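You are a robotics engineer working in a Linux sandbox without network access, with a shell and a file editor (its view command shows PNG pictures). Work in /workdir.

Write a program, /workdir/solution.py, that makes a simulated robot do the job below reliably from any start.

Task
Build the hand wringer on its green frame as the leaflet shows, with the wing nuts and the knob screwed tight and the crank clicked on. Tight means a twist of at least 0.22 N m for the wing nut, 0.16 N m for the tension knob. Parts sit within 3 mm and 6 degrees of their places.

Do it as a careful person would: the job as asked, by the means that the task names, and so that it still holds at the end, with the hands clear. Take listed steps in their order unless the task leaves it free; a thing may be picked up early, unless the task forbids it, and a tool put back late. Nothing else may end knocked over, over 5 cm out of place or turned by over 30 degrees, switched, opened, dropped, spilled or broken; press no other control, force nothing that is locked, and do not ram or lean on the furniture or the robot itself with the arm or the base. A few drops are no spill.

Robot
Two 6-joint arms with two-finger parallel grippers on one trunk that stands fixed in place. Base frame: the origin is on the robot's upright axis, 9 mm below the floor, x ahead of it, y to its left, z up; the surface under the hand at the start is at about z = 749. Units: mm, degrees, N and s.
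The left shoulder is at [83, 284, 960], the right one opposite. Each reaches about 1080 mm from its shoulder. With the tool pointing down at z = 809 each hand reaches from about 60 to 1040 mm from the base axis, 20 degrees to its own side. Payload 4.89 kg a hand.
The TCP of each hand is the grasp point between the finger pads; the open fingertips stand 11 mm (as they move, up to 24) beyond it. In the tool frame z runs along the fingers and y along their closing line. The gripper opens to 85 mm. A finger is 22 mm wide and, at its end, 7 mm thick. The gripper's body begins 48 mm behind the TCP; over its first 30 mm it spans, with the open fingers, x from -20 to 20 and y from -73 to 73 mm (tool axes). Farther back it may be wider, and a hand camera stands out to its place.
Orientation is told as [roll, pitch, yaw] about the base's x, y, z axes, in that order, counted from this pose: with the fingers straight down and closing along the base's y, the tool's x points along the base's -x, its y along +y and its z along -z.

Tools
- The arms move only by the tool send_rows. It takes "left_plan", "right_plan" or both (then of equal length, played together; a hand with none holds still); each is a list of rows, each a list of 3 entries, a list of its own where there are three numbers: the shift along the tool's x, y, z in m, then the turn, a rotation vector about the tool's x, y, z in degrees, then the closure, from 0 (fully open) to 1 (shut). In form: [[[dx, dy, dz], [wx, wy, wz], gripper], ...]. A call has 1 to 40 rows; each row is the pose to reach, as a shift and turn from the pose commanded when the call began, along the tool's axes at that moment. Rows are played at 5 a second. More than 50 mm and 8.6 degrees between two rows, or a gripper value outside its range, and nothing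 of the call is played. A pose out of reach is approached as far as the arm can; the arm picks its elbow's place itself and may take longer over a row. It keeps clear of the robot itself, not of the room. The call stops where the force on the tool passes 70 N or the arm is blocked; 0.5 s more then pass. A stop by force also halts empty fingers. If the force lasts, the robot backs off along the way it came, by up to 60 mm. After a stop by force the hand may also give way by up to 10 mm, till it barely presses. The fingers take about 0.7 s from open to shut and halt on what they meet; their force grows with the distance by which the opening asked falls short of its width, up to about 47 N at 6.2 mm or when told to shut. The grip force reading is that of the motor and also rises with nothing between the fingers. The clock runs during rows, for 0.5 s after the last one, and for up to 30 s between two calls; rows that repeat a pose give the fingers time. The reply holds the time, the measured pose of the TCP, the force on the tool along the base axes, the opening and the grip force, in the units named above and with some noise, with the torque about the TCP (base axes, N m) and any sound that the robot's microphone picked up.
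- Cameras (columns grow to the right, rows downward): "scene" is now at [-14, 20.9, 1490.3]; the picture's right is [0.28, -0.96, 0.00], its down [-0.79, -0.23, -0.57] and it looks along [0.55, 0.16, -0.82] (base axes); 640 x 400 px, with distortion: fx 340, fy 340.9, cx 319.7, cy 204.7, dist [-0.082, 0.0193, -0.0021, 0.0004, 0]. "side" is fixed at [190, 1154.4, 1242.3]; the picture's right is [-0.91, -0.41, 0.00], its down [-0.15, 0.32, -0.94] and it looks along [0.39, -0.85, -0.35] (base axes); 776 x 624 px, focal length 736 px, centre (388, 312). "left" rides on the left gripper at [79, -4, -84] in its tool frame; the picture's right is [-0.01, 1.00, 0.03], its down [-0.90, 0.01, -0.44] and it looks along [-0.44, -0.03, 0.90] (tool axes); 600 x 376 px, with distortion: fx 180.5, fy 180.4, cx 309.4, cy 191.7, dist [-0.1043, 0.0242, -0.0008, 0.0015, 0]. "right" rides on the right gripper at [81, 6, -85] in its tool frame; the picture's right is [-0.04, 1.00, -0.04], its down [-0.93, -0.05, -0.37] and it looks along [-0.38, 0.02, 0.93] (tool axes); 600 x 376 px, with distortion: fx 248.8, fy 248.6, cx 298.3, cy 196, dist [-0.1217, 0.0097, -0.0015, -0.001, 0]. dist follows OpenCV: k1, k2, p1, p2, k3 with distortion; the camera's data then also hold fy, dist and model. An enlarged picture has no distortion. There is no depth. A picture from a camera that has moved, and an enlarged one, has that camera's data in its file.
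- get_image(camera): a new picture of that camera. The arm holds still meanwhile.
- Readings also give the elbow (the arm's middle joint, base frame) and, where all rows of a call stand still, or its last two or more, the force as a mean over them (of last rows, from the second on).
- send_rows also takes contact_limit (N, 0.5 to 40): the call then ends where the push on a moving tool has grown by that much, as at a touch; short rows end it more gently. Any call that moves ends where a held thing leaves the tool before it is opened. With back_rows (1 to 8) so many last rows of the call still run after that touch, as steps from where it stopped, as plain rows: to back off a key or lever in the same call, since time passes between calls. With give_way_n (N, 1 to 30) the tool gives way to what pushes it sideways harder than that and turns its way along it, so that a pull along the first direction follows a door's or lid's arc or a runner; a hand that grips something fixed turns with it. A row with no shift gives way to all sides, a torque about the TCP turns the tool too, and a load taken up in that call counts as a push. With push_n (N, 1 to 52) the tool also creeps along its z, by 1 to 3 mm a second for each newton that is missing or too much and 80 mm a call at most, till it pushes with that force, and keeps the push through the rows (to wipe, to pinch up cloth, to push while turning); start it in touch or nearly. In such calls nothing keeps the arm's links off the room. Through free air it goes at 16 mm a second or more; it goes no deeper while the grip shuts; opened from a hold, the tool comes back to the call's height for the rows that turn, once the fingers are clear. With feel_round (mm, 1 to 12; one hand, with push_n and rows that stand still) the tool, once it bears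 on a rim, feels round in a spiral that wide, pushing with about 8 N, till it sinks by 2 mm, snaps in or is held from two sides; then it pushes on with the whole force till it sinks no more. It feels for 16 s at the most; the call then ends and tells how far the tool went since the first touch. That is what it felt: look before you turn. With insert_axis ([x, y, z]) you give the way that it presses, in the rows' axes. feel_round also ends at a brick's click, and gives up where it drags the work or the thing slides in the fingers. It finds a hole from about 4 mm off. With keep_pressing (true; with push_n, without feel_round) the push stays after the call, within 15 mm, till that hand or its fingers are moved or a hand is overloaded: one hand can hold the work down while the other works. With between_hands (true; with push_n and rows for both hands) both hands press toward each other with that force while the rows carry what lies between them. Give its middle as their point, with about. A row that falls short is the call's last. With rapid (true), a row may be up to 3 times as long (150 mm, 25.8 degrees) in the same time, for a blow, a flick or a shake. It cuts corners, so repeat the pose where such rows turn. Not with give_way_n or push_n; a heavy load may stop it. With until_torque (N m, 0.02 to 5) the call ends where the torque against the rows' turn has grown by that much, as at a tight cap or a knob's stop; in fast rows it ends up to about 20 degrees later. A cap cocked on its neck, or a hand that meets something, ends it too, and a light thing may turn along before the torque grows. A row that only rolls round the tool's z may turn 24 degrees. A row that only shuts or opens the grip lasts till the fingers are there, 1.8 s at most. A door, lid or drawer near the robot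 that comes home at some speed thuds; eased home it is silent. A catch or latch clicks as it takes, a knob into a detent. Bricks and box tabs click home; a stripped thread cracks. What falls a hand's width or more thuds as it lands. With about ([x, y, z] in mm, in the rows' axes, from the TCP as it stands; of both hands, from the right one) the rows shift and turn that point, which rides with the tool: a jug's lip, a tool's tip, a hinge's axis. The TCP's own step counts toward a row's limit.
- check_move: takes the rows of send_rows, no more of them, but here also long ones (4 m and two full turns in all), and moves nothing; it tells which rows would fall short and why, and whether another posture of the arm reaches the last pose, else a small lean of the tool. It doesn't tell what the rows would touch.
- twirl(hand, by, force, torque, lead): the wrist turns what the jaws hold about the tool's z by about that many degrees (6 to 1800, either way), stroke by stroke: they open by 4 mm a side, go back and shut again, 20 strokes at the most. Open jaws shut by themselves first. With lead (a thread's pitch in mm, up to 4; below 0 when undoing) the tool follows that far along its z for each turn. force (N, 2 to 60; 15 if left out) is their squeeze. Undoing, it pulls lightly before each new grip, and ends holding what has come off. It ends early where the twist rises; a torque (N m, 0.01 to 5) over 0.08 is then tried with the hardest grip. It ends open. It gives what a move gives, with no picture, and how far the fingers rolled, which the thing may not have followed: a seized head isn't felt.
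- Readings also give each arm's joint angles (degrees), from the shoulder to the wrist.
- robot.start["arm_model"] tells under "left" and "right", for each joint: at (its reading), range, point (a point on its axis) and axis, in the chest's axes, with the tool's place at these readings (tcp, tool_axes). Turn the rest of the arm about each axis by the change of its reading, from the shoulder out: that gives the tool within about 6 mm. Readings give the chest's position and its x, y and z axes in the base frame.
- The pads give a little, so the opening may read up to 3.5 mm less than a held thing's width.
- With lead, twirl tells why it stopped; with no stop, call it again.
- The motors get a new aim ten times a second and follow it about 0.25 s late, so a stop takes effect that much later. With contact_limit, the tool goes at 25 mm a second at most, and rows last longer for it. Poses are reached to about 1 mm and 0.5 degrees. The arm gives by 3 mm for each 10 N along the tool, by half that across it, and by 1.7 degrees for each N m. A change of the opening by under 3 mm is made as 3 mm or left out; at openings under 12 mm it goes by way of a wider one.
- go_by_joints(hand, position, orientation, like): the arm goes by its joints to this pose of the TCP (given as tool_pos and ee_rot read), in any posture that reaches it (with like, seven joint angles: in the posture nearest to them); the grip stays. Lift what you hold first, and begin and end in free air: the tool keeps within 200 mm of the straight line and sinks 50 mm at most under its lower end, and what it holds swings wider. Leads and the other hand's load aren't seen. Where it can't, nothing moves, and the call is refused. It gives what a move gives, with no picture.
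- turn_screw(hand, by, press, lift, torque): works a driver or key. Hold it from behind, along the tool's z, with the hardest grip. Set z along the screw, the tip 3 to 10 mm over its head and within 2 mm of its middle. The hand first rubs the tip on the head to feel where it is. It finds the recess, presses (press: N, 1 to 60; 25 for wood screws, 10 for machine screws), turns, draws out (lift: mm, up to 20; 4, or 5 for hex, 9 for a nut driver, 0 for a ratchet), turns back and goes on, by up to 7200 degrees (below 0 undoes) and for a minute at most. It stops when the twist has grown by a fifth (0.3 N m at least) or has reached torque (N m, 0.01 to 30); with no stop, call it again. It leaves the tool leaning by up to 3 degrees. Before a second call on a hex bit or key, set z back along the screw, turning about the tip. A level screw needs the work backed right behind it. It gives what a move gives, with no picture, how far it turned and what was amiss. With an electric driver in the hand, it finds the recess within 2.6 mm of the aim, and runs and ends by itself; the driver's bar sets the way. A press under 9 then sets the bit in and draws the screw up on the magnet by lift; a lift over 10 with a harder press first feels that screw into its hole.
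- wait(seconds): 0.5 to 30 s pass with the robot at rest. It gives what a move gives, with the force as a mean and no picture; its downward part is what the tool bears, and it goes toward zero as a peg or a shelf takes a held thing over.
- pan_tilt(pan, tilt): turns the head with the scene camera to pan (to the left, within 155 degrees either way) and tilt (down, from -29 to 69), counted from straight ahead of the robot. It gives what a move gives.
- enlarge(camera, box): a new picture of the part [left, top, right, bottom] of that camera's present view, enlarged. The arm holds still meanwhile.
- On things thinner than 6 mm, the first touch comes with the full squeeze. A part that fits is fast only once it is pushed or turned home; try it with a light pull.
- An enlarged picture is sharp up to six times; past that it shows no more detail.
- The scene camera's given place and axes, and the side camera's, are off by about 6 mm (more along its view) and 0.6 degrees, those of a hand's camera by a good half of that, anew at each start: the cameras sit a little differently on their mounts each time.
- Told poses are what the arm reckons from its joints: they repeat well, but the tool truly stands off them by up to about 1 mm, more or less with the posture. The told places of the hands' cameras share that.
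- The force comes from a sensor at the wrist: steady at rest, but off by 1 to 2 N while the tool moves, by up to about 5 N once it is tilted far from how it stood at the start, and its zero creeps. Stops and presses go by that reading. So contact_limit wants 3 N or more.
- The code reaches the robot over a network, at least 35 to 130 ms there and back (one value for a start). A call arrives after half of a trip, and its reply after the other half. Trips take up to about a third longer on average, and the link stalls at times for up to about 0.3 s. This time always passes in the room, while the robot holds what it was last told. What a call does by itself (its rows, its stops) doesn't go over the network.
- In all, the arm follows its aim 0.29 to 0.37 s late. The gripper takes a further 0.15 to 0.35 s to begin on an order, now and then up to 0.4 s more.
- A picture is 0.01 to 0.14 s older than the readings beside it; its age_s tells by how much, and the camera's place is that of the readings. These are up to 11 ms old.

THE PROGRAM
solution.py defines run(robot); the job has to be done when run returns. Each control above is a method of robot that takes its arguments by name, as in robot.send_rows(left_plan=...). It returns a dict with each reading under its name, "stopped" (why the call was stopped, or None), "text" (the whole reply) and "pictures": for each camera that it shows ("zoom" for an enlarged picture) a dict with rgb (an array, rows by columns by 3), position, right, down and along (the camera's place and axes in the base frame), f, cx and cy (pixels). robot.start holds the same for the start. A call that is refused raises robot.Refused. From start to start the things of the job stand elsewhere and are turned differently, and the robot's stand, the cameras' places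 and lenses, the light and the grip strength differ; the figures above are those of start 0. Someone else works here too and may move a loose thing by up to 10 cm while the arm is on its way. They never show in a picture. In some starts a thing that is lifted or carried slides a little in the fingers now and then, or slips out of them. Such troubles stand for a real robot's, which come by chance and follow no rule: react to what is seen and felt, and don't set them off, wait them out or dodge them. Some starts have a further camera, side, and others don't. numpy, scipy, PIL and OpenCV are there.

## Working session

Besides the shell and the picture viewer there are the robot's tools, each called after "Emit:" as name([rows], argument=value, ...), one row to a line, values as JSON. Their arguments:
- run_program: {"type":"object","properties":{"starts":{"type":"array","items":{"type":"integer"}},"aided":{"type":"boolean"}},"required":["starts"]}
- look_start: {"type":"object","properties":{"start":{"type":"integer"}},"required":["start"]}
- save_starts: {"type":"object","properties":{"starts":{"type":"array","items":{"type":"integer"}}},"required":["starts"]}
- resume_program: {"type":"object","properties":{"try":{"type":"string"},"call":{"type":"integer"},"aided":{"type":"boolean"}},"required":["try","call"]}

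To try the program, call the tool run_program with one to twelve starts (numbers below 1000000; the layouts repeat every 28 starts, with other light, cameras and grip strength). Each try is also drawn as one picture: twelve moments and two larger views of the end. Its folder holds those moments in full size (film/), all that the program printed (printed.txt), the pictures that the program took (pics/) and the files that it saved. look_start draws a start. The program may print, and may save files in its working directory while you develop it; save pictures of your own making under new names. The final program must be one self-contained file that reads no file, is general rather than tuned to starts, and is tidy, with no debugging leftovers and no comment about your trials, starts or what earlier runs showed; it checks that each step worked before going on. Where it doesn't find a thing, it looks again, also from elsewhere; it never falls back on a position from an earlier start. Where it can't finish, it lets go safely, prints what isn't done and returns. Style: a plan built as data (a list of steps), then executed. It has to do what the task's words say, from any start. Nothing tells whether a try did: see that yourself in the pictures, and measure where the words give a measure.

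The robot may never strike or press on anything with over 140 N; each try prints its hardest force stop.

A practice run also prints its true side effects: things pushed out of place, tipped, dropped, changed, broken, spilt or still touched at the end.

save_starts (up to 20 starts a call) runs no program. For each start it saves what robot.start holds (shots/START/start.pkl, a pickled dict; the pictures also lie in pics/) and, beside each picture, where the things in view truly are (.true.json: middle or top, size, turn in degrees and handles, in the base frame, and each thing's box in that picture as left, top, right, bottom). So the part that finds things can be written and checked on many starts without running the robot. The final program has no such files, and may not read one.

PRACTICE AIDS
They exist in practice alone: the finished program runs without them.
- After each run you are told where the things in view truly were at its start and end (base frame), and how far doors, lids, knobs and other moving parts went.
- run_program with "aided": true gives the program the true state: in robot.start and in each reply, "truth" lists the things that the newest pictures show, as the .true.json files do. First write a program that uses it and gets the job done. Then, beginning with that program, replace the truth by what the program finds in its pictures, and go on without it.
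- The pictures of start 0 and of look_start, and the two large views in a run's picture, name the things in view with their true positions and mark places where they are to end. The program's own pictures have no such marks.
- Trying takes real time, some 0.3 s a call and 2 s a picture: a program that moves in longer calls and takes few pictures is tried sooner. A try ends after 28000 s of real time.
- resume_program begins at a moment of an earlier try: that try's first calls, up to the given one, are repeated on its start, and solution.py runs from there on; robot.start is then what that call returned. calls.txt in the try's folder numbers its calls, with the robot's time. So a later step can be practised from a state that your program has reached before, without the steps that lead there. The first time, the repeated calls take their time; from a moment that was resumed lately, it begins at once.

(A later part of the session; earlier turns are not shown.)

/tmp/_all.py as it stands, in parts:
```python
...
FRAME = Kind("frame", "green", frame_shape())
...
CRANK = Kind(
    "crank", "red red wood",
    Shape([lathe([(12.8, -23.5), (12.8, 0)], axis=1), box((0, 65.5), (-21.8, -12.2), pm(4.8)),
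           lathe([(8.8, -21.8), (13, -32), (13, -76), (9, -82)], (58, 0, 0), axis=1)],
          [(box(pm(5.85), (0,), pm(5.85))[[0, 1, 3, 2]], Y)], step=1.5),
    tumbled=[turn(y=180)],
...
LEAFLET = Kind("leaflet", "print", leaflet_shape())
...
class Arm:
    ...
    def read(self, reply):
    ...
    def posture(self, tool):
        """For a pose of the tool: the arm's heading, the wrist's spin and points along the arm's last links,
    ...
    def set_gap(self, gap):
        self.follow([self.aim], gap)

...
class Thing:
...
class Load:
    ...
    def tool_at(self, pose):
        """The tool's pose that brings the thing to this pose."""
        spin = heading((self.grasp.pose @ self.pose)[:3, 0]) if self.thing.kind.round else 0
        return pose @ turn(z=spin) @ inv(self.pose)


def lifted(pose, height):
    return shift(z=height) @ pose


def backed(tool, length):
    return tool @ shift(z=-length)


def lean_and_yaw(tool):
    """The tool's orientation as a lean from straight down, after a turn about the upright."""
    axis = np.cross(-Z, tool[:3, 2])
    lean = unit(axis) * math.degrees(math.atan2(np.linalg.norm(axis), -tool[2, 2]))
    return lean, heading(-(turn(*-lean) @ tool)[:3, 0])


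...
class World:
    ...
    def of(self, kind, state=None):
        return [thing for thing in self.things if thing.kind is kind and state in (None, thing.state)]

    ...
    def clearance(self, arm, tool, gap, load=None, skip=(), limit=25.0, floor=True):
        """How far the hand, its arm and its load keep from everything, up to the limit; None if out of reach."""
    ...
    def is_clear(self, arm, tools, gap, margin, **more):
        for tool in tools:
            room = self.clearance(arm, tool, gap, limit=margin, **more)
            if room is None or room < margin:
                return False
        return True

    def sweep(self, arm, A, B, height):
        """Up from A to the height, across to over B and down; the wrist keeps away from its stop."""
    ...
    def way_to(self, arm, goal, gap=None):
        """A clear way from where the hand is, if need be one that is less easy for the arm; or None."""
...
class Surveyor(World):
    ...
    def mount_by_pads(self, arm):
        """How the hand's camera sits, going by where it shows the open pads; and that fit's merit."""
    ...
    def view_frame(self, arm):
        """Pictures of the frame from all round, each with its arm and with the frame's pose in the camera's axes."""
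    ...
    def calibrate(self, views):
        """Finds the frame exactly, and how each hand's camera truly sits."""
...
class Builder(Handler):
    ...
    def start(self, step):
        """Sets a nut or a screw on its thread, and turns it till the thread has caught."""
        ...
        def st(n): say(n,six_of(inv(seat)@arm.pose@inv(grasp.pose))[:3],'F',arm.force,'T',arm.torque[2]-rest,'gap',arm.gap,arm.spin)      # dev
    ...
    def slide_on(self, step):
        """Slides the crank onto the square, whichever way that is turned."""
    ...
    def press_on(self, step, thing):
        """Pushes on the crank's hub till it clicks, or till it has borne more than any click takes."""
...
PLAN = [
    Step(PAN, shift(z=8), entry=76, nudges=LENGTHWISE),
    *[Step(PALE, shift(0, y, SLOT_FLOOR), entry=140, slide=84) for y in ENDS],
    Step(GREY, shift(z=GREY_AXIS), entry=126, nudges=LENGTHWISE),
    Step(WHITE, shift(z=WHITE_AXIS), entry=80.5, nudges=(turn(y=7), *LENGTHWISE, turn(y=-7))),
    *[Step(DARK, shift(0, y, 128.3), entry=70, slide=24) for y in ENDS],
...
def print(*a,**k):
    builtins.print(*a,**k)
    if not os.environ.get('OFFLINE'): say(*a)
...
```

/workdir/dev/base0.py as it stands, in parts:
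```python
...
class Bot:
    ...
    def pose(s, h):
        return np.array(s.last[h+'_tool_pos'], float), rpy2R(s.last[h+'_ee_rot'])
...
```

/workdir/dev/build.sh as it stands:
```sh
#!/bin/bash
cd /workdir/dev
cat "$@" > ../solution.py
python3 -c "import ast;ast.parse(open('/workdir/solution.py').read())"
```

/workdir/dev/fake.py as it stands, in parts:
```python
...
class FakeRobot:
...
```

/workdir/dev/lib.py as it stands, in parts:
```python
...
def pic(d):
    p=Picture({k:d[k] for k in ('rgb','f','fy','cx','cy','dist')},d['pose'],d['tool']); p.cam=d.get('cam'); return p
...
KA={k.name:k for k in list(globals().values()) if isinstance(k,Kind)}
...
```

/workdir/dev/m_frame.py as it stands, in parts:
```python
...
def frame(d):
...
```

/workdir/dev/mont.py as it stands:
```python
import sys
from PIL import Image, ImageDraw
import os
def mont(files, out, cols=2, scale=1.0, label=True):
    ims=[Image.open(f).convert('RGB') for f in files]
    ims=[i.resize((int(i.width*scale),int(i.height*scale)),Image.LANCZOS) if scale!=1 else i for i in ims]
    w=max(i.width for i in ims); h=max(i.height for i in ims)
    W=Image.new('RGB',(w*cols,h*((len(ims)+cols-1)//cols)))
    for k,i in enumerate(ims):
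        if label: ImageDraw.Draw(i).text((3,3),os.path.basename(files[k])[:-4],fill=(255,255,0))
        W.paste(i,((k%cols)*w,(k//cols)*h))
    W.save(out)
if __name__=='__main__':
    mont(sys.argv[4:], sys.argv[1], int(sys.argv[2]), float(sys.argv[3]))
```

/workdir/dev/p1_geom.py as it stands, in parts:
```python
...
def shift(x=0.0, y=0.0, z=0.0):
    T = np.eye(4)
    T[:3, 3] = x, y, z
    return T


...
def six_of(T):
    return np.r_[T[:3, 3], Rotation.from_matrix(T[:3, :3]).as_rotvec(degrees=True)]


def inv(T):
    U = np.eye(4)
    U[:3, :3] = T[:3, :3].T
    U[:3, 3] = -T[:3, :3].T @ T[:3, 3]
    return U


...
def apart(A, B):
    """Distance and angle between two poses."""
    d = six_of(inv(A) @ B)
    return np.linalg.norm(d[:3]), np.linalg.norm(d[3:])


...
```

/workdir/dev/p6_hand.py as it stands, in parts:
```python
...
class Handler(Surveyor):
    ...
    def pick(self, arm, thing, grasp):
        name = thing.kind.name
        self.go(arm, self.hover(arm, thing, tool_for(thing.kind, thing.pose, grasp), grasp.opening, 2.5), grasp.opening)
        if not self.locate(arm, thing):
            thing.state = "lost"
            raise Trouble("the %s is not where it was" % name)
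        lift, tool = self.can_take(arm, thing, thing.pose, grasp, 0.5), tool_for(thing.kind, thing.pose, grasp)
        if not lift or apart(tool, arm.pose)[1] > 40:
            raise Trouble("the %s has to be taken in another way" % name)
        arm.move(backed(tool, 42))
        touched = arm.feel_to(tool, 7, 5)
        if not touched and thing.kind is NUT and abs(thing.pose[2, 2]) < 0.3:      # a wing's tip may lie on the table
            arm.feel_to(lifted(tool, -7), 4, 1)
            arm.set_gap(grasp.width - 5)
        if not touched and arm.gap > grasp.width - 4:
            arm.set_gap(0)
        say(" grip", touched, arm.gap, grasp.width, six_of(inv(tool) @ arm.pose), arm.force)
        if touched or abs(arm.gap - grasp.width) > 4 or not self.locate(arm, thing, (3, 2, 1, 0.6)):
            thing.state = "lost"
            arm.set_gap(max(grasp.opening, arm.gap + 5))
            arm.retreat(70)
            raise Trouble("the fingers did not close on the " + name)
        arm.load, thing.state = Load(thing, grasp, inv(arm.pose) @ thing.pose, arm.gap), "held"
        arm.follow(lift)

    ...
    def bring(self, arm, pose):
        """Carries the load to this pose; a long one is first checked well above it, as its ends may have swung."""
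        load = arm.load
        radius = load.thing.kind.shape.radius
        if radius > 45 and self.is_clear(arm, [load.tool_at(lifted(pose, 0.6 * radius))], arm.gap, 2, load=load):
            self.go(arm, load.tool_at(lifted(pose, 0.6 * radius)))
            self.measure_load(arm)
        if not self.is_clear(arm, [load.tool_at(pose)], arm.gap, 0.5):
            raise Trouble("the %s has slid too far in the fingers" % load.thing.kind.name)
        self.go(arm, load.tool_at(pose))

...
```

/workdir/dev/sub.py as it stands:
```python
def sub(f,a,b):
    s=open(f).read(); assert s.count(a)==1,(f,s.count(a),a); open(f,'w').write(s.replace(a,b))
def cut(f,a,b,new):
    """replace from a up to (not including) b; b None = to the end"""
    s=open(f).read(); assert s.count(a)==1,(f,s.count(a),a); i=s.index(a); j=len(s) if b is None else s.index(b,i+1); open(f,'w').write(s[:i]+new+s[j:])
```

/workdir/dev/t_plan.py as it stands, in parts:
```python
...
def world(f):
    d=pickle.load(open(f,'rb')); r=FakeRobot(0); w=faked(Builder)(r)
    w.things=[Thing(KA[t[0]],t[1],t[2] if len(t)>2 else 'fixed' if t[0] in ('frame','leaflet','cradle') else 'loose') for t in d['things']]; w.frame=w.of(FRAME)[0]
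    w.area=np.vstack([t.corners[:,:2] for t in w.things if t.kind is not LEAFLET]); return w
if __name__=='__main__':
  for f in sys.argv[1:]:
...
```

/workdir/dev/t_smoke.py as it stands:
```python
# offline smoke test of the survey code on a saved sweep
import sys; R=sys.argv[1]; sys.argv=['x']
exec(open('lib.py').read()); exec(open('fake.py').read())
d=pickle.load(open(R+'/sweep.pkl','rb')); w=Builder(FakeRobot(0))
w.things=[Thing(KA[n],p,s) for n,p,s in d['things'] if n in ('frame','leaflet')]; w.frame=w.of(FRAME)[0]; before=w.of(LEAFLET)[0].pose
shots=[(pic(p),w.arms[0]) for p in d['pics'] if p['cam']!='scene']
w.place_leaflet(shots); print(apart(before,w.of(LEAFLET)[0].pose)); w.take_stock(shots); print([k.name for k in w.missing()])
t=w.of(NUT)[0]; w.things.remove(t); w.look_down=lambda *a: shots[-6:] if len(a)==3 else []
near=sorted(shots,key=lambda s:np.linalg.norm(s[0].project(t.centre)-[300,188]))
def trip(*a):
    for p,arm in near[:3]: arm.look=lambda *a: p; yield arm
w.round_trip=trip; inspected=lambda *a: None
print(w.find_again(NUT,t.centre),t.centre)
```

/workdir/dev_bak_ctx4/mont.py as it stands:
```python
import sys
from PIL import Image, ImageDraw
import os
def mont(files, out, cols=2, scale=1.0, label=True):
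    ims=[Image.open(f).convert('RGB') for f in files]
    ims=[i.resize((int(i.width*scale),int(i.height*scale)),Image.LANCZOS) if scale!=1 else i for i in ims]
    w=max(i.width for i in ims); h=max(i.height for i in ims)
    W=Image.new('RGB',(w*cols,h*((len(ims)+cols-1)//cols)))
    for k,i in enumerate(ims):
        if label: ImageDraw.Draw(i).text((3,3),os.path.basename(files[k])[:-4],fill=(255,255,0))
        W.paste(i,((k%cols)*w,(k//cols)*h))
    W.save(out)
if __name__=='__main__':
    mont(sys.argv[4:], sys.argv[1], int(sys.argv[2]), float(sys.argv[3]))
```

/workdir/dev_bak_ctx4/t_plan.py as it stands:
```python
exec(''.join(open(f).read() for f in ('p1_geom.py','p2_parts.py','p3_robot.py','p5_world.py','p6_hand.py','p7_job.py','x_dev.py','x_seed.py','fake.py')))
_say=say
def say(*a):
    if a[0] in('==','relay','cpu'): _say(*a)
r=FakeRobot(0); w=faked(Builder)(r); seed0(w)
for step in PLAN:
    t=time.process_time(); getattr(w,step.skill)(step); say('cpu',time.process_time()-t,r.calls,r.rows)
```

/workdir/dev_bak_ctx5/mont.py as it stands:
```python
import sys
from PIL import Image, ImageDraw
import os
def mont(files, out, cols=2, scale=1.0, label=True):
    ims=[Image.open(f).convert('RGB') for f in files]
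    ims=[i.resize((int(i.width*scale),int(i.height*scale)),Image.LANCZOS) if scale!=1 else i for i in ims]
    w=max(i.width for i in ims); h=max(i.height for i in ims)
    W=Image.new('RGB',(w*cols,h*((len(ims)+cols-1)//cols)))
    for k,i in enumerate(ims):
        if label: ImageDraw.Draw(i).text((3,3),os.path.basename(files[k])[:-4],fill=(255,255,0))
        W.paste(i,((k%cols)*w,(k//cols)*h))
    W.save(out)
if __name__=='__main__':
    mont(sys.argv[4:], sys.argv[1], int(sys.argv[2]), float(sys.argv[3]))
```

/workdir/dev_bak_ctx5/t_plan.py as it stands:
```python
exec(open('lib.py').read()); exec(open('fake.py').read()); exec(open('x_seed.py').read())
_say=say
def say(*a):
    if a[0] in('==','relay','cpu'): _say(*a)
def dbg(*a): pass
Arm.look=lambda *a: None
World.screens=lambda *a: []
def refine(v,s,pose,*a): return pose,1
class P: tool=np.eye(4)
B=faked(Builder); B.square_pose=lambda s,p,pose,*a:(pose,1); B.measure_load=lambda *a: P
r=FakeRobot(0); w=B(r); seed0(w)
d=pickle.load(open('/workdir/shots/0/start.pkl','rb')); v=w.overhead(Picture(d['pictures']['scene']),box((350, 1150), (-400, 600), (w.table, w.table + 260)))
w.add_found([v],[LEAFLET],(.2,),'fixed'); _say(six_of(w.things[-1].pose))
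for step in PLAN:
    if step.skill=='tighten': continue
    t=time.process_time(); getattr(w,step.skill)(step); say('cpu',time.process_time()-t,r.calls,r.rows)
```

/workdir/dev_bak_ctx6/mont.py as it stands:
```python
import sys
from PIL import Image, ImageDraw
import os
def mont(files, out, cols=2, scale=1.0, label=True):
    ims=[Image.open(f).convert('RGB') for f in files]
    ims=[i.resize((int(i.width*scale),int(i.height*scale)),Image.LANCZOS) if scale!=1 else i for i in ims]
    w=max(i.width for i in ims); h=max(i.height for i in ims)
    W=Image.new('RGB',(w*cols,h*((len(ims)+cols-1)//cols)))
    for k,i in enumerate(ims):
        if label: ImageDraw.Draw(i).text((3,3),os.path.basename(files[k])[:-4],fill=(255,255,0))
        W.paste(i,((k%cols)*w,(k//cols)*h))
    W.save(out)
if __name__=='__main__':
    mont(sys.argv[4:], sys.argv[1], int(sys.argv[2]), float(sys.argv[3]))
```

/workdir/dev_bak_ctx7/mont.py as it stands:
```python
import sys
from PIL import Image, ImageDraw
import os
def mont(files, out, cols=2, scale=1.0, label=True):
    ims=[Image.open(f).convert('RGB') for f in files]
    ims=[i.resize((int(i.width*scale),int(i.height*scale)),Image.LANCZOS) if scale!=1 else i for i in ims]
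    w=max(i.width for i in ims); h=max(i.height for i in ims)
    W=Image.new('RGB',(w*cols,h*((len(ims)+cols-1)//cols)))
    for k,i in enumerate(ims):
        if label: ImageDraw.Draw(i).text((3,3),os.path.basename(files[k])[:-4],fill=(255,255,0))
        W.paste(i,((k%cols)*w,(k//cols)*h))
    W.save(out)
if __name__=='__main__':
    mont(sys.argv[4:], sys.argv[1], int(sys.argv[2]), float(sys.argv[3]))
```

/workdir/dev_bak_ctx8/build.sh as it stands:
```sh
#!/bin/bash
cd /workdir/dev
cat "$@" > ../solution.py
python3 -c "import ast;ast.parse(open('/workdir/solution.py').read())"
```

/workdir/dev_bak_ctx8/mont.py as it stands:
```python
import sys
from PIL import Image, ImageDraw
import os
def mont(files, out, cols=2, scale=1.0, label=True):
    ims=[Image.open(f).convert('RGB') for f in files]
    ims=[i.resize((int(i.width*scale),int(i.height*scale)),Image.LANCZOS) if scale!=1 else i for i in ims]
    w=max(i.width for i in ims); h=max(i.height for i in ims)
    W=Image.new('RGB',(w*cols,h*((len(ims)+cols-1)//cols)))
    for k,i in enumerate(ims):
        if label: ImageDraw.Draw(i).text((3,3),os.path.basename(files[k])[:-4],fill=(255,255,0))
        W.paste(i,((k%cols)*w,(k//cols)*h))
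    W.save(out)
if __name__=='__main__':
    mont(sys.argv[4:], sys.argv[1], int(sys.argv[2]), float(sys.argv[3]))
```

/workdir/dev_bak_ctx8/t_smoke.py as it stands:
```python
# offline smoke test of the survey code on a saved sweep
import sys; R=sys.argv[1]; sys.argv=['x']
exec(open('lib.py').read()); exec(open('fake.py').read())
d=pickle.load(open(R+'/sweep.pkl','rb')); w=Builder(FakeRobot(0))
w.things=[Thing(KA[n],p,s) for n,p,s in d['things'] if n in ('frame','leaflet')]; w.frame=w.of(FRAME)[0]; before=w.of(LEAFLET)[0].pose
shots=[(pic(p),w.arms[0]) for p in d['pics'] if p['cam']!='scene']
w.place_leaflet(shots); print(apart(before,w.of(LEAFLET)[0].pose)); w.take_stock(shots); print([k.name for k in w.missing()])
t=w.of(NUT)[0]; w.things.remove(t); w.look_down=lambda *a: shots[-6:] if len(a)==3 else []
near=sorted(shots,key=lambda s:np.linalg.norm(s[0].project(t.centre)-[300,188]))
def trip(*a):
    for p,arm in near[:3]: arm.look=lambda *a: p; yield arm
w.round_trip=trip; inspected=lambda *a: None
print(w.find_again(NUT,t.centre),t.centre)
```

View /workdir/runs/034_start212/film/11_1817s.png

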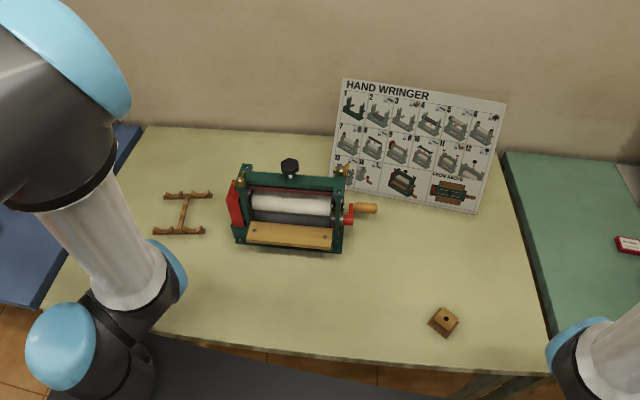

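```bash
cd /workdir/runs; grep -h " square\|== crank" 03[0-4]*/log.txt | cut -c1-120; ls 034_start212/d*board* | tail -3; ls 034_start212/d*pressed*; grep -A6 "== feed board" 034_start212/log.txt | tail -9 | cut -c1-200; cd ../dev; python3 mont.py /tmp/a.jpg 2 1 $(ls ../runs/034_start212/d*seated_feed_board* | tail -1) $(ls ../runs/034_start212/d*pressed*)
```

```text
 square [0.29, 0.29, 0.32, 0.78, 0.78, 0.78, 0.78, 0.78, 0.78] [-0.37 -0.66 -0.26 -0.08  7.09 -0.02]
== crank right 0.0 [  -0.37 -121.16   81.74   -0.08    7.09   -0.02]
 square [0.0] [ 0.  0. -0. -0. -0.  0.]
 square [0.26, 0.29, 0.19, 0.61, 0.73, 0.73, 0.73, 0.73, 0.73] [ 0.51 -0.57 -0.65 -0.08  9.21  0.03]
== crank right 0.0 [   0.51 -121.07   81.35   -0.08    9.21    0.03]
 square [0.0] [ 0. -0.  0. -0. -0.  0.]
 square [0.26, 0.25, 0.34, 0.42, 0.77, 0.77, 0.77, 0.77, 0.77] [ 0.82  1.8  -0.03 -0.07  9.11  0.02]
 square [0.3, 0.37, 0.32, 0.56, 0.79, 0.79, 0.79, 0.79, 0.79] [ 0.82  1.82  0.03 -0.07  9.29  0.02]
 square 0.77 [ 0.49 -1.88  1.2   0.1   8.05 -0.  ]
 square 0.73 [ 0.63 -1.85  0.83  0.11  8.48 -0.01]
== crank right 0.0 [   0.63 -122.35   82.83    0.11    8.48   -0.01]
 square 0.68 [ 0.02 -2.12 -0.12  0.08  6.68 -0.  ]
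== crank right 0.0 [   0.02 -122.62   81.88    0.08    6.68   -0.  ]
 square 0.68 [ 0.68 -2.27  0.91  0.12  9.03  0.01]
== crank right 0.0 [   0.68 -122.77   82.91    0.12    9.03    0.01]
 square 0.73 [ 0.1  -1.56  0.99  0.12  6.93  0.03]
== crank right 0.0 [   0.1  -122.06   82.99    0.12    6.93    0.03]
 square 0.59 [ 0.16 -1.14  0.82  0.09  7.35 -0.01]
== crank right 0.5 [   0.16 -121.64   82.82    0.09    7.35   -0.01]
 square 0.77 [-1.13 -0.26  0.75  0.1  26.92  0.02]
== crank right 0.0 [  -1.13 -120.76   82.75    0.1    26.92    0.02]
 square 0.33 [-0.01  0.05  0.08  0.01 -8.48  0.02]
 square 0.35 [ 0.4   0.28 -0.41 -0.   -9.62  0.01]
 square 0.08 [  0.49  -0.19   0.12  -0.   -25.74  -0.  ]
Fitting the crank: the roller's square does not show.
 square 0.31 [ 0.2  -0.16  0.35  0.01 -8.42  0.01]
 square 0.37 [ 0.51 -0.5  -0.01  0.   -7.59  0.02]
 square 0.09 [  0.3    0.57   0.81   0.   -43.69   0.  ]
Fitting the crank: the roller's square does not show.
 square 0.33 [ 0.14 -0.3  -0.07  0.   -8.29  0.  ]
 square 0.36 [ 0.68 -0.37 -0.1   0.01 -7.74  0.02]
 square 0.08 [  0.1    0.87   0.85  -0.   -44.11  -0.01]
Fitting the crank: the roller's square does not show.
 square 0.31 [ 0.41  0.23 -0.02  0.01 -7.61  0.03]
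 square 0.36 [ 0.48  0.22 -0.17  0.   -7.82  0.02]
 square 0.09 [  0.3    0.63   0.79   0.   -43.91  -0.  ]
Fitting the crank: the roller's square does not show.
 square 0.74 [ 0.02 -1.1   0.73  0.1   6.87  0.  ]
== crank right 0.0 [   0.02 -121.6    82.73    0.1     6.87    0.  ]
 square 0.75 [-1.03  0.29  1.    0.08  7.91 -0.02]
== crank right 0.0 [  -1.03 -120.21   83.      0.08    7.91   -0.02]
 square 0.68 [-0.   -1.59  0.74  0.07  6.36  0.02]
== crank right 0.0 [  -0.   -122.09   82.74    0.07    6.36    0.02]
 square 0.67 [ 0.7  -0.61  1.29  0.07  6.94  0.01]
== crank right 0.0 [   0.7  -121.11   83.29    0.07    6.94    0.01]
 square 0.69 [ 0.75 -3.11  1.23  0.16  5.23  0.02]
== crank left 0.0 [   0.75 -123.61   83.23    0.16    5.23    0.02]
 square 0.7 [-0.94 -2.    0.86  0.09  8.56 -0.01]
== crank right 0.0 [  -0.94 -122.5    82.86    0.09    8.56   -0.01]
 square 0.77 [ 0.64 -1.88  0.94  0.08  7.53  0.03]
== crank left 0.0 [   0.64 -122.38   82.94    0.08    7.53    0.03]
034_start212/d838_held_feed_board.jpg
034_start212/d840_held_feed_board.jpg
034_start212/d846_seated_feed_board.jpg
034_start212/d881_pressed.jpg
 seated 0.98 0.76 [ 0.52 -0.17 -0.33 -0.18 -0.1  -0.03] TRUE[-0.3  0.7  0.3]
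--
== feed board left 2.0 22
 in hand [0.88, 0.88, 0.88, 0.88, 0.88, 0.88] 0.95 [ 0.02  0.18 -0.16  0.05  0.01  0.07 -0.04] TRUE[ 0.5 -0.1  0.6]
 in hand [0.88, 0.88, 0.88, 0.88, 0.88, 0.88] 0.96 [ 0.25 -0.01 -0.11  0.09 -0.29 -0.04 -0.05] TRUE[ 0.9 -0.4  0.5]
 guide 0.92 [ 0.05  0.09  0.04  0.   -0.   -0.  ]
 touch True [ 0.55 -0.16 -1.33] [-0.18 -0.22  0.15] [ 0.  -1.   1.7] [ 0.09 -0.07 -0.02]
 let go 58.1 [ 0.4 -0.7  0.8] None
 seated 0.94 0.47 [-0.02  0.11  0.26  0.06 -0.12 -0.22] TRUE[18.2  1.7 56.3]
```

View /tmp/a.jpg

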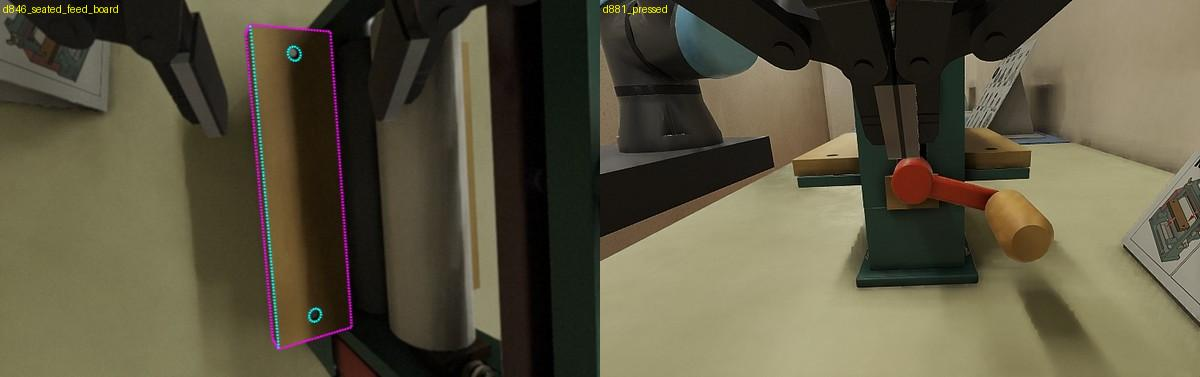

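```bash
cd /workdir/dev; cat lib.py; cat > /tmp/t_calib.py <<'E'
import sys; R=sys.argv[1]; sys.argv=['x']
exec(open('lib.py').read()); exec(open('fake.py').read())
d=pickle.load(open(R+'/sweep.pkl','rb')); st=pickle.load(open(R+'/state_cal.pkl','rb')); r=FakeRobot(0); w=Builder(r)
w.things=[Thing(KA[n],p,s) for n,p,s in d['things'] if n in ('frame','leaflet')]; w.frame=w.of(FRAME)[0]
r.get_image=lambda camera: {'pictures':r.start['pictures']}
for a in w.arms: print(w.mount_by_pads(a)[1])
pics=[pic(p) for p in d['pics'] if p['cam']=='cal']; print(len(pics))
for a,s in zip(w.arms,st['arms']):
    a.mount,a.told_mount=s[0],s[1]
    mine=[p for p in pics if apart(inv(p.tool)@p.pose,a.mount)[0]<.1]; it=itertools.cycle(mine); a.look=lambda *x,it=it: next(it)
w.mount_by_pads=lambda a:(a.mount,0.95)
print(six_of(w.frame.pose))
views=[v for a in w.arms for v in w.view_frame(a)]; w.calibrate(views); print(six_of(w.frame.pose))
E
python3 /tmp/t_calib.py ../runs/034_start212 2>&1 | tail -22
```

```text
import glob,sys,json,os
os.environ["OFFLINE"]="1"
_src=''.join(open('/workdir/dev/'+f).read() for f in open('/workdir/dev/PARTS').read().split()+['x_dev.py'])
open('/tmp/_all.py','w').write(_src)
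exec(compile(_src,'/tmp/_all.py','exec'))
K={k.name:k for k in LOOSE}
def pic(d):
    p=Picture({k:d[k] for k in ('rgb','f','fy','cx','cy','dist')},d['pose'],d['tool']); p.cam=d.get('cam'); return p
def truth_things(T):
    table=np.median([t['foot_top_z'][0] for t in T if 'roller' not in t['name']]); out=[]
    for t in T:
        k=K[t['name']]; x,y,z=t['centre']
        yaw=t['yaw']+(0 if k in (GREY,WHITE,NUT,PALE,DARK) else 90)
        out.append(Thing(k,shift(x,y,table)@turn(z=yaw)@k.faces[k is NUT]))
    return table,out
def runpic(run,n,mounts):
    '''picture n of a run, with calibrated camera; mounts = [(mount,told_mount)]*2'''
    R=glob.glob(f'/workdir/runs/{run}')[0]; k=[int(l.split()[0]) for l in open(R+'/calls.txt') if l.split()[-1] in('enlarge','get_image')].index(n)
    f=[q for q in sorted(glob.glob(R+'/pics/*.png'),key=lambda q:int(q.split('/')[-1].split('_')[0])) if '/000_' not in q][k]; d=json.load(open(f[:-3]+'json')); d['rgb']=np.array(Image.open(f).convert('RGB'))
    return d
def calpic(run,n,state,hand=None):
    '''picture n of a run with its calibrated camera'''
    st=pickle.load(open(state,'rb')); d=runpic(run,n,None)
    m,tm=st['arms'][hand or 0][:2]; tool=camera_pose(d)@inv(tm)
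    return Picture(d,tool@m,tool)
def crop(p,items,pts,size=300,pad=1.3):
    uv=p.project(pts); c=(uv.min(0)+uv.max(0))/2; h=np.ptp(uv,axis=0).max()/2*pad; s=size/(2*h)
    im=draw(p,items,s,False); M=np.float32([[1,0,size/2-(c[0]+.5)*s],[0,1,size/2-(c[1]+.5)*s]])
    return cv2.warpAffine(im,M,(size,size))[::-1,::-1]
KA={k.name:k for k in list(globals().values()) if isinstance(k,Kind)}
def cases(run):
    f=open(f'/workdir/runs/{run}/cases.pkl','rb')
    while True:
        try: c=pickle.load(f)
        except EOFError: return
        c['run']=run; yield c
def casepic(c):
    p=Picture(runpic(c['run'],c['n'],None),c['cam'],c['tool'])
    return p,[(KA[n].shape,T) for n,T,s in c['things'] if s!='held']+[(gripper(round(min(max(c['gap'],0),85)),False),c['tool'])]
pads left 0.96 [-0.27 -2.17  3.44  0.1   0.27  0.05]
0.9591560959449669
pads right 0.93 [-1.61 -1.03  2.56 -0.12  0.08 -0.01]
0.9253043667108735
8
[503.04 183.83 732.67   0.     0.     5.26]
frame view left 0.75 0 [503.31 183.79 732.73   0.22   0.01   5.25]
frame view left 0.82 0 [502.51 183.54 732.94   0.04   0.29   5.2 ]
frame view left 0.88 0 [502.74 183.83 732.7    0.09   0.15   5.23]
frame view left 0.8 0 [504.07 184.78 731.58   0.11   0.06   5.32]
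frame view right 0.91 0 [502.64 184.12 733.05   0.05   0.13   5.22]
frame view right 0.89 0 [502.96 184.47 732.64   0.11  -0.04   5.11]
frame view right 0.88 0 [503.41 184.21 731.79   0.05   0.07   5.24]
frame view right 0.9 0 [502.67 184.65 732.42   0.13   0.11   5.23]
calibrated [ 1.2  -3.62  6.6  -0.18  0.21 -0.   -3.79 -3.05 -2.78  0.15 -0.01 -0.18] 2.85 [502.67 184.65 732.42   0.     0.     5.23]
[503.15 183.98 732.6    0.     0.     5.18]
```

```bash
cd /workdir/dev; (python3 t_smoke.py ../runs/031_start204 2>&1 | tail -5; python3 t_plan.py ../runs/034_*/state_cal.pkl 2>&1 ) > /tmp/o1.txt & python3 t_plan.py ../runs/031_*/state_cal.pkl ../runs/030_*/state_cal.pkl > /tmp/o2.txt 2>&1; wait; cat /tmp/o1.txt /tmp/o2.txt | cut -c1-420
```

```text
[]
 sightings wing nut [(np.float64(0.67), [445.0, 346.0]), (np.float64(0.14), [778.0, 618.0]), (np.float64(0.14), [778.0, 618.0]), (np.float64(0.14), [779.0, 618.0]), (np.float64(0.12), [661.0, 541.0])]
  best pose [(141, np.float64(0.86), [0.3, 1.0, -0.0]), (157, np.float64(0.81), [-0.0, 1.0, -0.0]), (158, np.float64(0.81), [-0.0, 1.0, -0.0]), (164, np.float64(0.86), [-0.2, 1.0, 0.0]), (160, np.float64(0.84), [-0.1, 1.0, -0.0])]
 inspect wing nut 0.86 0.65 [445.83 345.76 757.2 ] [-0.19  0.98  0.  ] 
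True [444.93 345.77 757.58]
034_start209 [] drip:l0 pale:l5@22 pale:l0@74 grey:l0 white:l0 dark:l0@14 dark:l1@22 coil:l0 coil:l0 press:l0 gear:l0 (Rl) top:l1 wing:r4 Tl0 (Rr[0.  0.6 0.8]) wing:l0 Tl0 tensi:r2 Tl0 feed:r0/22 (Rr) feed:l0/22 crank:r0 | 35 2519
034_start210 [] drip:l0 pale:l0@74 (Rl) (Rl) pale:l5@16 cpu14 grey:l0 white:l0 dark:l0@14 (Rl) dark:l0@12 coil:l0 coil:l0 press:l0 gear:l0 top:l0 (Rr) wing:l0 Tl0 (Rl[0.  0.6 0.8]) wing:l0 Tl0 (Rr[1. 0. 0.]) tensi:l2 Tl0 (Rl) feed:l0/22 (Rr) feed:l3/22 crank:r0 FAIL[crank: no clear way for the right arm] | 47 2525
034_start211 [] drip:l1 pale:l5@18 pale:r0@74 grey:l0 white:l0 dark:l0@14 dark:r0@12 coil:l0 coil:r0 press:r0 gear:l0 top:l0 wing:l5 Tl0 wing:r4 Tr0 tensi:r2 Tl0 feed:l0/22 feed:r1/22 crank:r0 | 35 2153
034_start212 [] drip:l0 pale:l5@18 pale:r5@16 grey:l0 white:l0 dark:l1@22 (Rl) dark:l1@22 coil:l0 coil:r0 press:l0 (Rl) gear:l0 top:l0 wing:r5 Tl0 (DRAWr21,3.1,-50) (Rr[0. 1. 0.]) wing:l4 Tl0 (Rr[1. 0. 0.]) tensi:l2 Tl0 feed:r0/22 feed:r1/22 cpu11 crank:r0 | 45 2539
034_start213 [] drip:l0 pale:l5@18 cpu8 pale:l5@18 grey:l0 white:l0 dark:l0@14 dark:r0@12 coil:l0 coil:l2 press:r0 gear:l0 top:l1 wing:r4 Tl0 (DRAWl22,4.3,0) wing:l4 Tl0 cpu15 tensi:r2 Tl0 feed:l0/22 feed:l0/22 cpu9 crank:r0 | 57 2236
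034_start214 [] drip:l0 pale:l5@16 pale:r5@16 grey:l0 white:l0 dark:l0@14 dark:l0@12 coil:l0 coil:l1 press:l0 gear:l0 top:l0 wing:l5 Tl0 (Rr[0.  0.6 0.8]) wing:r0 Tl0 tensi:r2 Tl0 feed:r0/22 feed:l0/22 crank:l0 | 32 2330
034_start215 [] drip:l1 pale:l5@18 pale:l0@74 grey:l0 white:l0 dark:l0@14 dark:r0@12 coil:l0 coil:r0 press:l0 gear:l0 top:l0 wing:l4 Tl0 wing:l4 Tl0 tensi:r2 Tl0 feed:r0/22 feed:l0/22 crank:r0 | 31 2143
034_start216 ['tension knob'] drip:l0 pale:l0@74 (Rl) pale:l2@68 grey:l0 white:l0 dark:l0@14 (Rl) dark:l0@12 coil:l0 coil:r2 press:l0 gear:l0 top:l0 wing:r4 Tl0 wing:l4 Tl0 FAIL[tension knob: no tension knob is in sight] feed:r0/22 (Rr) feed:l2/22 crank:r0 | 33 2206
031_start200 [] drip:l0 pale:l5@18 pale:l5@16 grey:l0 white:l0 dark:l0@14 dark:l0@12 coil:l0 coil:r0 press:l0 gear:l0 top:l0 wing:l5 Tl0 (Rl[0.  0.6 0.8]) wing:l0 Tl0 (Rr[1. 0. 0.]) tensi:l2 Tl0 feed:r0/22 feed:l0/22 crank:r0 | 37 2302
031_start201 [] drip:l1 pale:r5@38 (Rl) pale:l0@74 grey:l0 white:l0 dark:l0@14 dark:r0@12 coil:l0 coil:r0 press:r0 gear:l0 top:l0 wing:l4 Tl0 (Rl[0.  0.6 0.8]) wing:l0 Tl0 (Rr[1. 0. 0.]) tensi:l2 Tl0 feed:l0/22 feed:r0/22 crank:r0 | 44 2396
031_start203 [] drip:l0 pale:l5@16 (Rr) (Rr) pale:r0@74 cpu8 grey:l0 white:l0 dark:l0@14 dark:l0@12 coil:l0 coil:l1 press:l0 gear:l0 top:r2 wing:l5 Tl0 (DRAWl36,4.6,-25) (Rr) (Rl[0.  0.6 0.8]) wing:l0 Tl0 cpu37 tensi:r2 Tl0 feed:l0/22 feed:r3/22 crank:r0 | 75 2455
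031_start204 [] (Rl) drip:r0 pale:l0@74 pale:r0@74 grey:l0 white:l0 dark:l0@14 (Rr) dark:l0@12 coil:l0 coil:l1 press:r0 gear:l0 top:l0 wing:l3 Tl0 wing:l4 Tl0 (Rr[1. 0. 0.]) tensi:r2 Tl0 feed:l0/22 feed:r1/22 crank:r0 | 44 2356
031_start206 [] drip:l0 pale:l0@74 pale:r0@74 grey:l0 white:l0 dark:l0@14 dark:l0@12 coil:l0 coil:l0 press:l2 gear:l0 top:l0 wing:l5 Tl0 (Rr[0. 1. 0.]) wing:l4 Tl0 tensi:l4 Tl0 feed:r0/22 feed:l0/22 crank:r0 | 28 2232
031_start207 [] drip:l0 pale:l5@18 pale:r0@74 grey:l0 white:l0 dark:l0@14 (Rl) dark:l0@12 coil:l0 coil:l1 press:l0 gear:l0 top:l0 (Rl[0. 1. 0.]) wing:l4 Tl0 (DRAWl38,6.9,0) (Rl[0. 1. 0.]) wing:l4 Tl0 cpu34 tensi:r2 Tl0 feed:r0/22 feed:l0/22 crank:r0 | 74 2348
031_start208 [] drip:l0 pale:l5@18 pale:l1@70 grey:l0 white:l0 dark:l0@14 dark:l0@12 coil:l0 coil:r0 press:l0 gear:l0 top:l0 wing:l4 Tl0 (Rl[0.  0.6 0.8]) wing:l0 Tl0 tensi:l2 Tl0 feed:r0/22 feed:l0/22 crank:r0 | 32 2178
030_start31 [] drip:l0 pale:l5@18 pale:l0@74 grey:l0 white:l0 dark:l0@14 dark:r0@12 coil:l0 coil:r1 press:l2 gear:l0 top:l0 wing:l5 Tl0 (Rr[0. 1. 0.]) wing:l4 Tl0 tensi:r2 Tl0 feed:r0/22 feed:l0/22 crank:r0 | 38 2323
030_start32 [] drip:l0 pale:l5@18 pale:l5@16 grey:l0 white:l0 dark:l0@14 dark:l0@12 coil:l0 coil:r0 press:l0 gear:l0 top:l0 wing:l5 Tl0 (Rl[0.  0.6 0.8]) wing:l0 Tl0 (Rr[1. 0. 0.]) tensi:l2 Tl0 feed:r0/22 feed:l0/22 crank:r0 | 37 2320
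030_start33 [] drip:l1 pale:r5@16 (Rl) pale:l0@74 grey:l0 white:l0 dark:l0@14 dark:r0@12 coil:l0 coil:r0 press:r0 gear:l0 top:l0 wing:l5 Tl0 wing:l6 Tl0 (Rr[1. 0. 0.]) tensi:l2 Tl0 feed:l0/22 feed:r0/22 crank:r0 | 37 2334
030_start37 [] drip:l0 pale:r5@16 pale:l0@74 grey:l0 white:l0 dark:l0@14 dark:l0@12 coil:l0 coil:l0 (Rr) press:l0 gear:l0 top:l0 wing:r4 Tl0 wing:l4 Tl1 tensi:r3 Tl0 feed:l0/22 (Rr) feed:l2/22 (Rr) crank:r0 | 29 2458
```

```bash
cd /workdir/dev; cat > /tmp/d9.py <<'E'
import sys; sys.argv=['x']
exec(open('t_plan.py').read().replace("__name__=='__main__'","False"))
w=world('../runs/034_start210/state_cal.pkl')
for s in PLAN[:-1]:
    t=w.of(s.kind,'loose')[0]; t.pose=w.frame.pose@s.seat; t.state='fitted'
print(six_of(w.frame.pose),six_of(inv(w.frame.pose)@w.of(LEAFLET)[0].pose))
s=PLAN[-1]; w.slide_on(s); a=w.arms[1]; print(six_of(a.aim),lean_and_yaw(a.aim),a.posture(a.aim)[:2])
go=w.go
def g(arm,goal,gap=None):
    if goal is not None: print(arm.name,goal[:3,3],lean_and_yaw(goal),arm.posture(goal)[:2],[ (h,w.clearance(arm,lifted(goal,h),0)) for h in (0,30,60,100,150)],[(h,w.clearance(arm,backed(goal,h),0)) for h in (30,60,100)])
    go(arm,goal,gap)
w.go=g
w.press_on(s,w.of(CRANK)[0])
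E
python3 /tmp/d9.py 2>&1 | tail -22 | cut -c1-400
```

```text
[781.6  269.   741.95   0.     0.    -4.87] [ 173.95 -325.05    2.16    0.16    0.03    1.3 ]
Traceback (most recent call last):
  File "/tmp/d9.py", line 7, in <module>
    s=PLAN[-1]; w.slide_on(s); a=w.arms[1]; print(six_of(a.aim),lean_and_yaw(a.aim),a.posture(a.aim)[:2])
                ~~~~~~~~~~^^^
  File "/tmp/_all.py", line 2141, in slide_on
    self.bring(way.arm, way.goal)
    ~~~~~~~~~~^^^^^^^^^^^^^^^^^^^
  File "/tmp/_all.py", line 1750, in bring
    self.go(arm, load.tool_at(lifted(pose, 0.6 * radius)))
    ~~~~~~~^^^^^^^^^^^^^^^^^^^^^^^^^^^^^^^^^^^^^^^^^^^^^^^
  File "/tmp/_all.py", line 1260, in go
    raise Trouble("no clear way for the %s arm" % arm.name)
Trouble: no clear way for the right arm
```

```bash
cd /workdir/dev; PYTHONPATH=. python3 - <<'E'
from sub import *
sub('p6_hand.py','''        if radius > 45 and self.is_clear(arm, [load.tool_at(lifted(pose, 0.6 * radius))], arm.gap, 2, load=load):
            self.go(arm, load.tool_at(lifted(pose, 0.6 * radius)))
''','''        above = load.tool_at(lifted(pose, 0.6 * radius))
        if radius > 45 and self.is_clear(arm, [above], arm.gap, 2, load=load) and self.way_to(arm, above):
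            self.go(arm, above)
''')
sub('p7_job.py','''                arm.set_gap(0)
                self.go(arm, shift(*push * -30) @ tool)
                return arm, tool
''','''                arm.set_gap(0)
                if self.way_to(arm, shift(*push * -30) @ tool):
                    self.go(arm, shift(*push * -30) @ tool)
                    return arm, tool
''')
E
python3 /tmp/d9.py 2>&1 | tail -5 | cut -c1-300; ./build.sh $(cat PARTS) x_dev.py
```

```text
[781.6  269.   741.95   0.     0.    -4.87] [ 173.95 -325.05    2.16    0.16    0.03    1.3 ]
[761.88  87.52 910.22 -97.05 105.66 -43.77] (array([ -3.82, -44.84,   0.  ]), 85.13095842752178) (34.11079403774513, 60.22216160905743)
right [757.52  71.69 839.48] (array([ 44.37, -23.37,   0.  ]), 95.62435003662006) (17.017832219909575, 66.24224089786951) [(0, np.float64(20.085083080612243)), (30, np.float64(16.392862893496797)), (60, np.float64(13.294402691794254)), (100, 25.0), (150, 25.0)] [(30, 25.0), (60, 25.0), (100, 25.0)]
```

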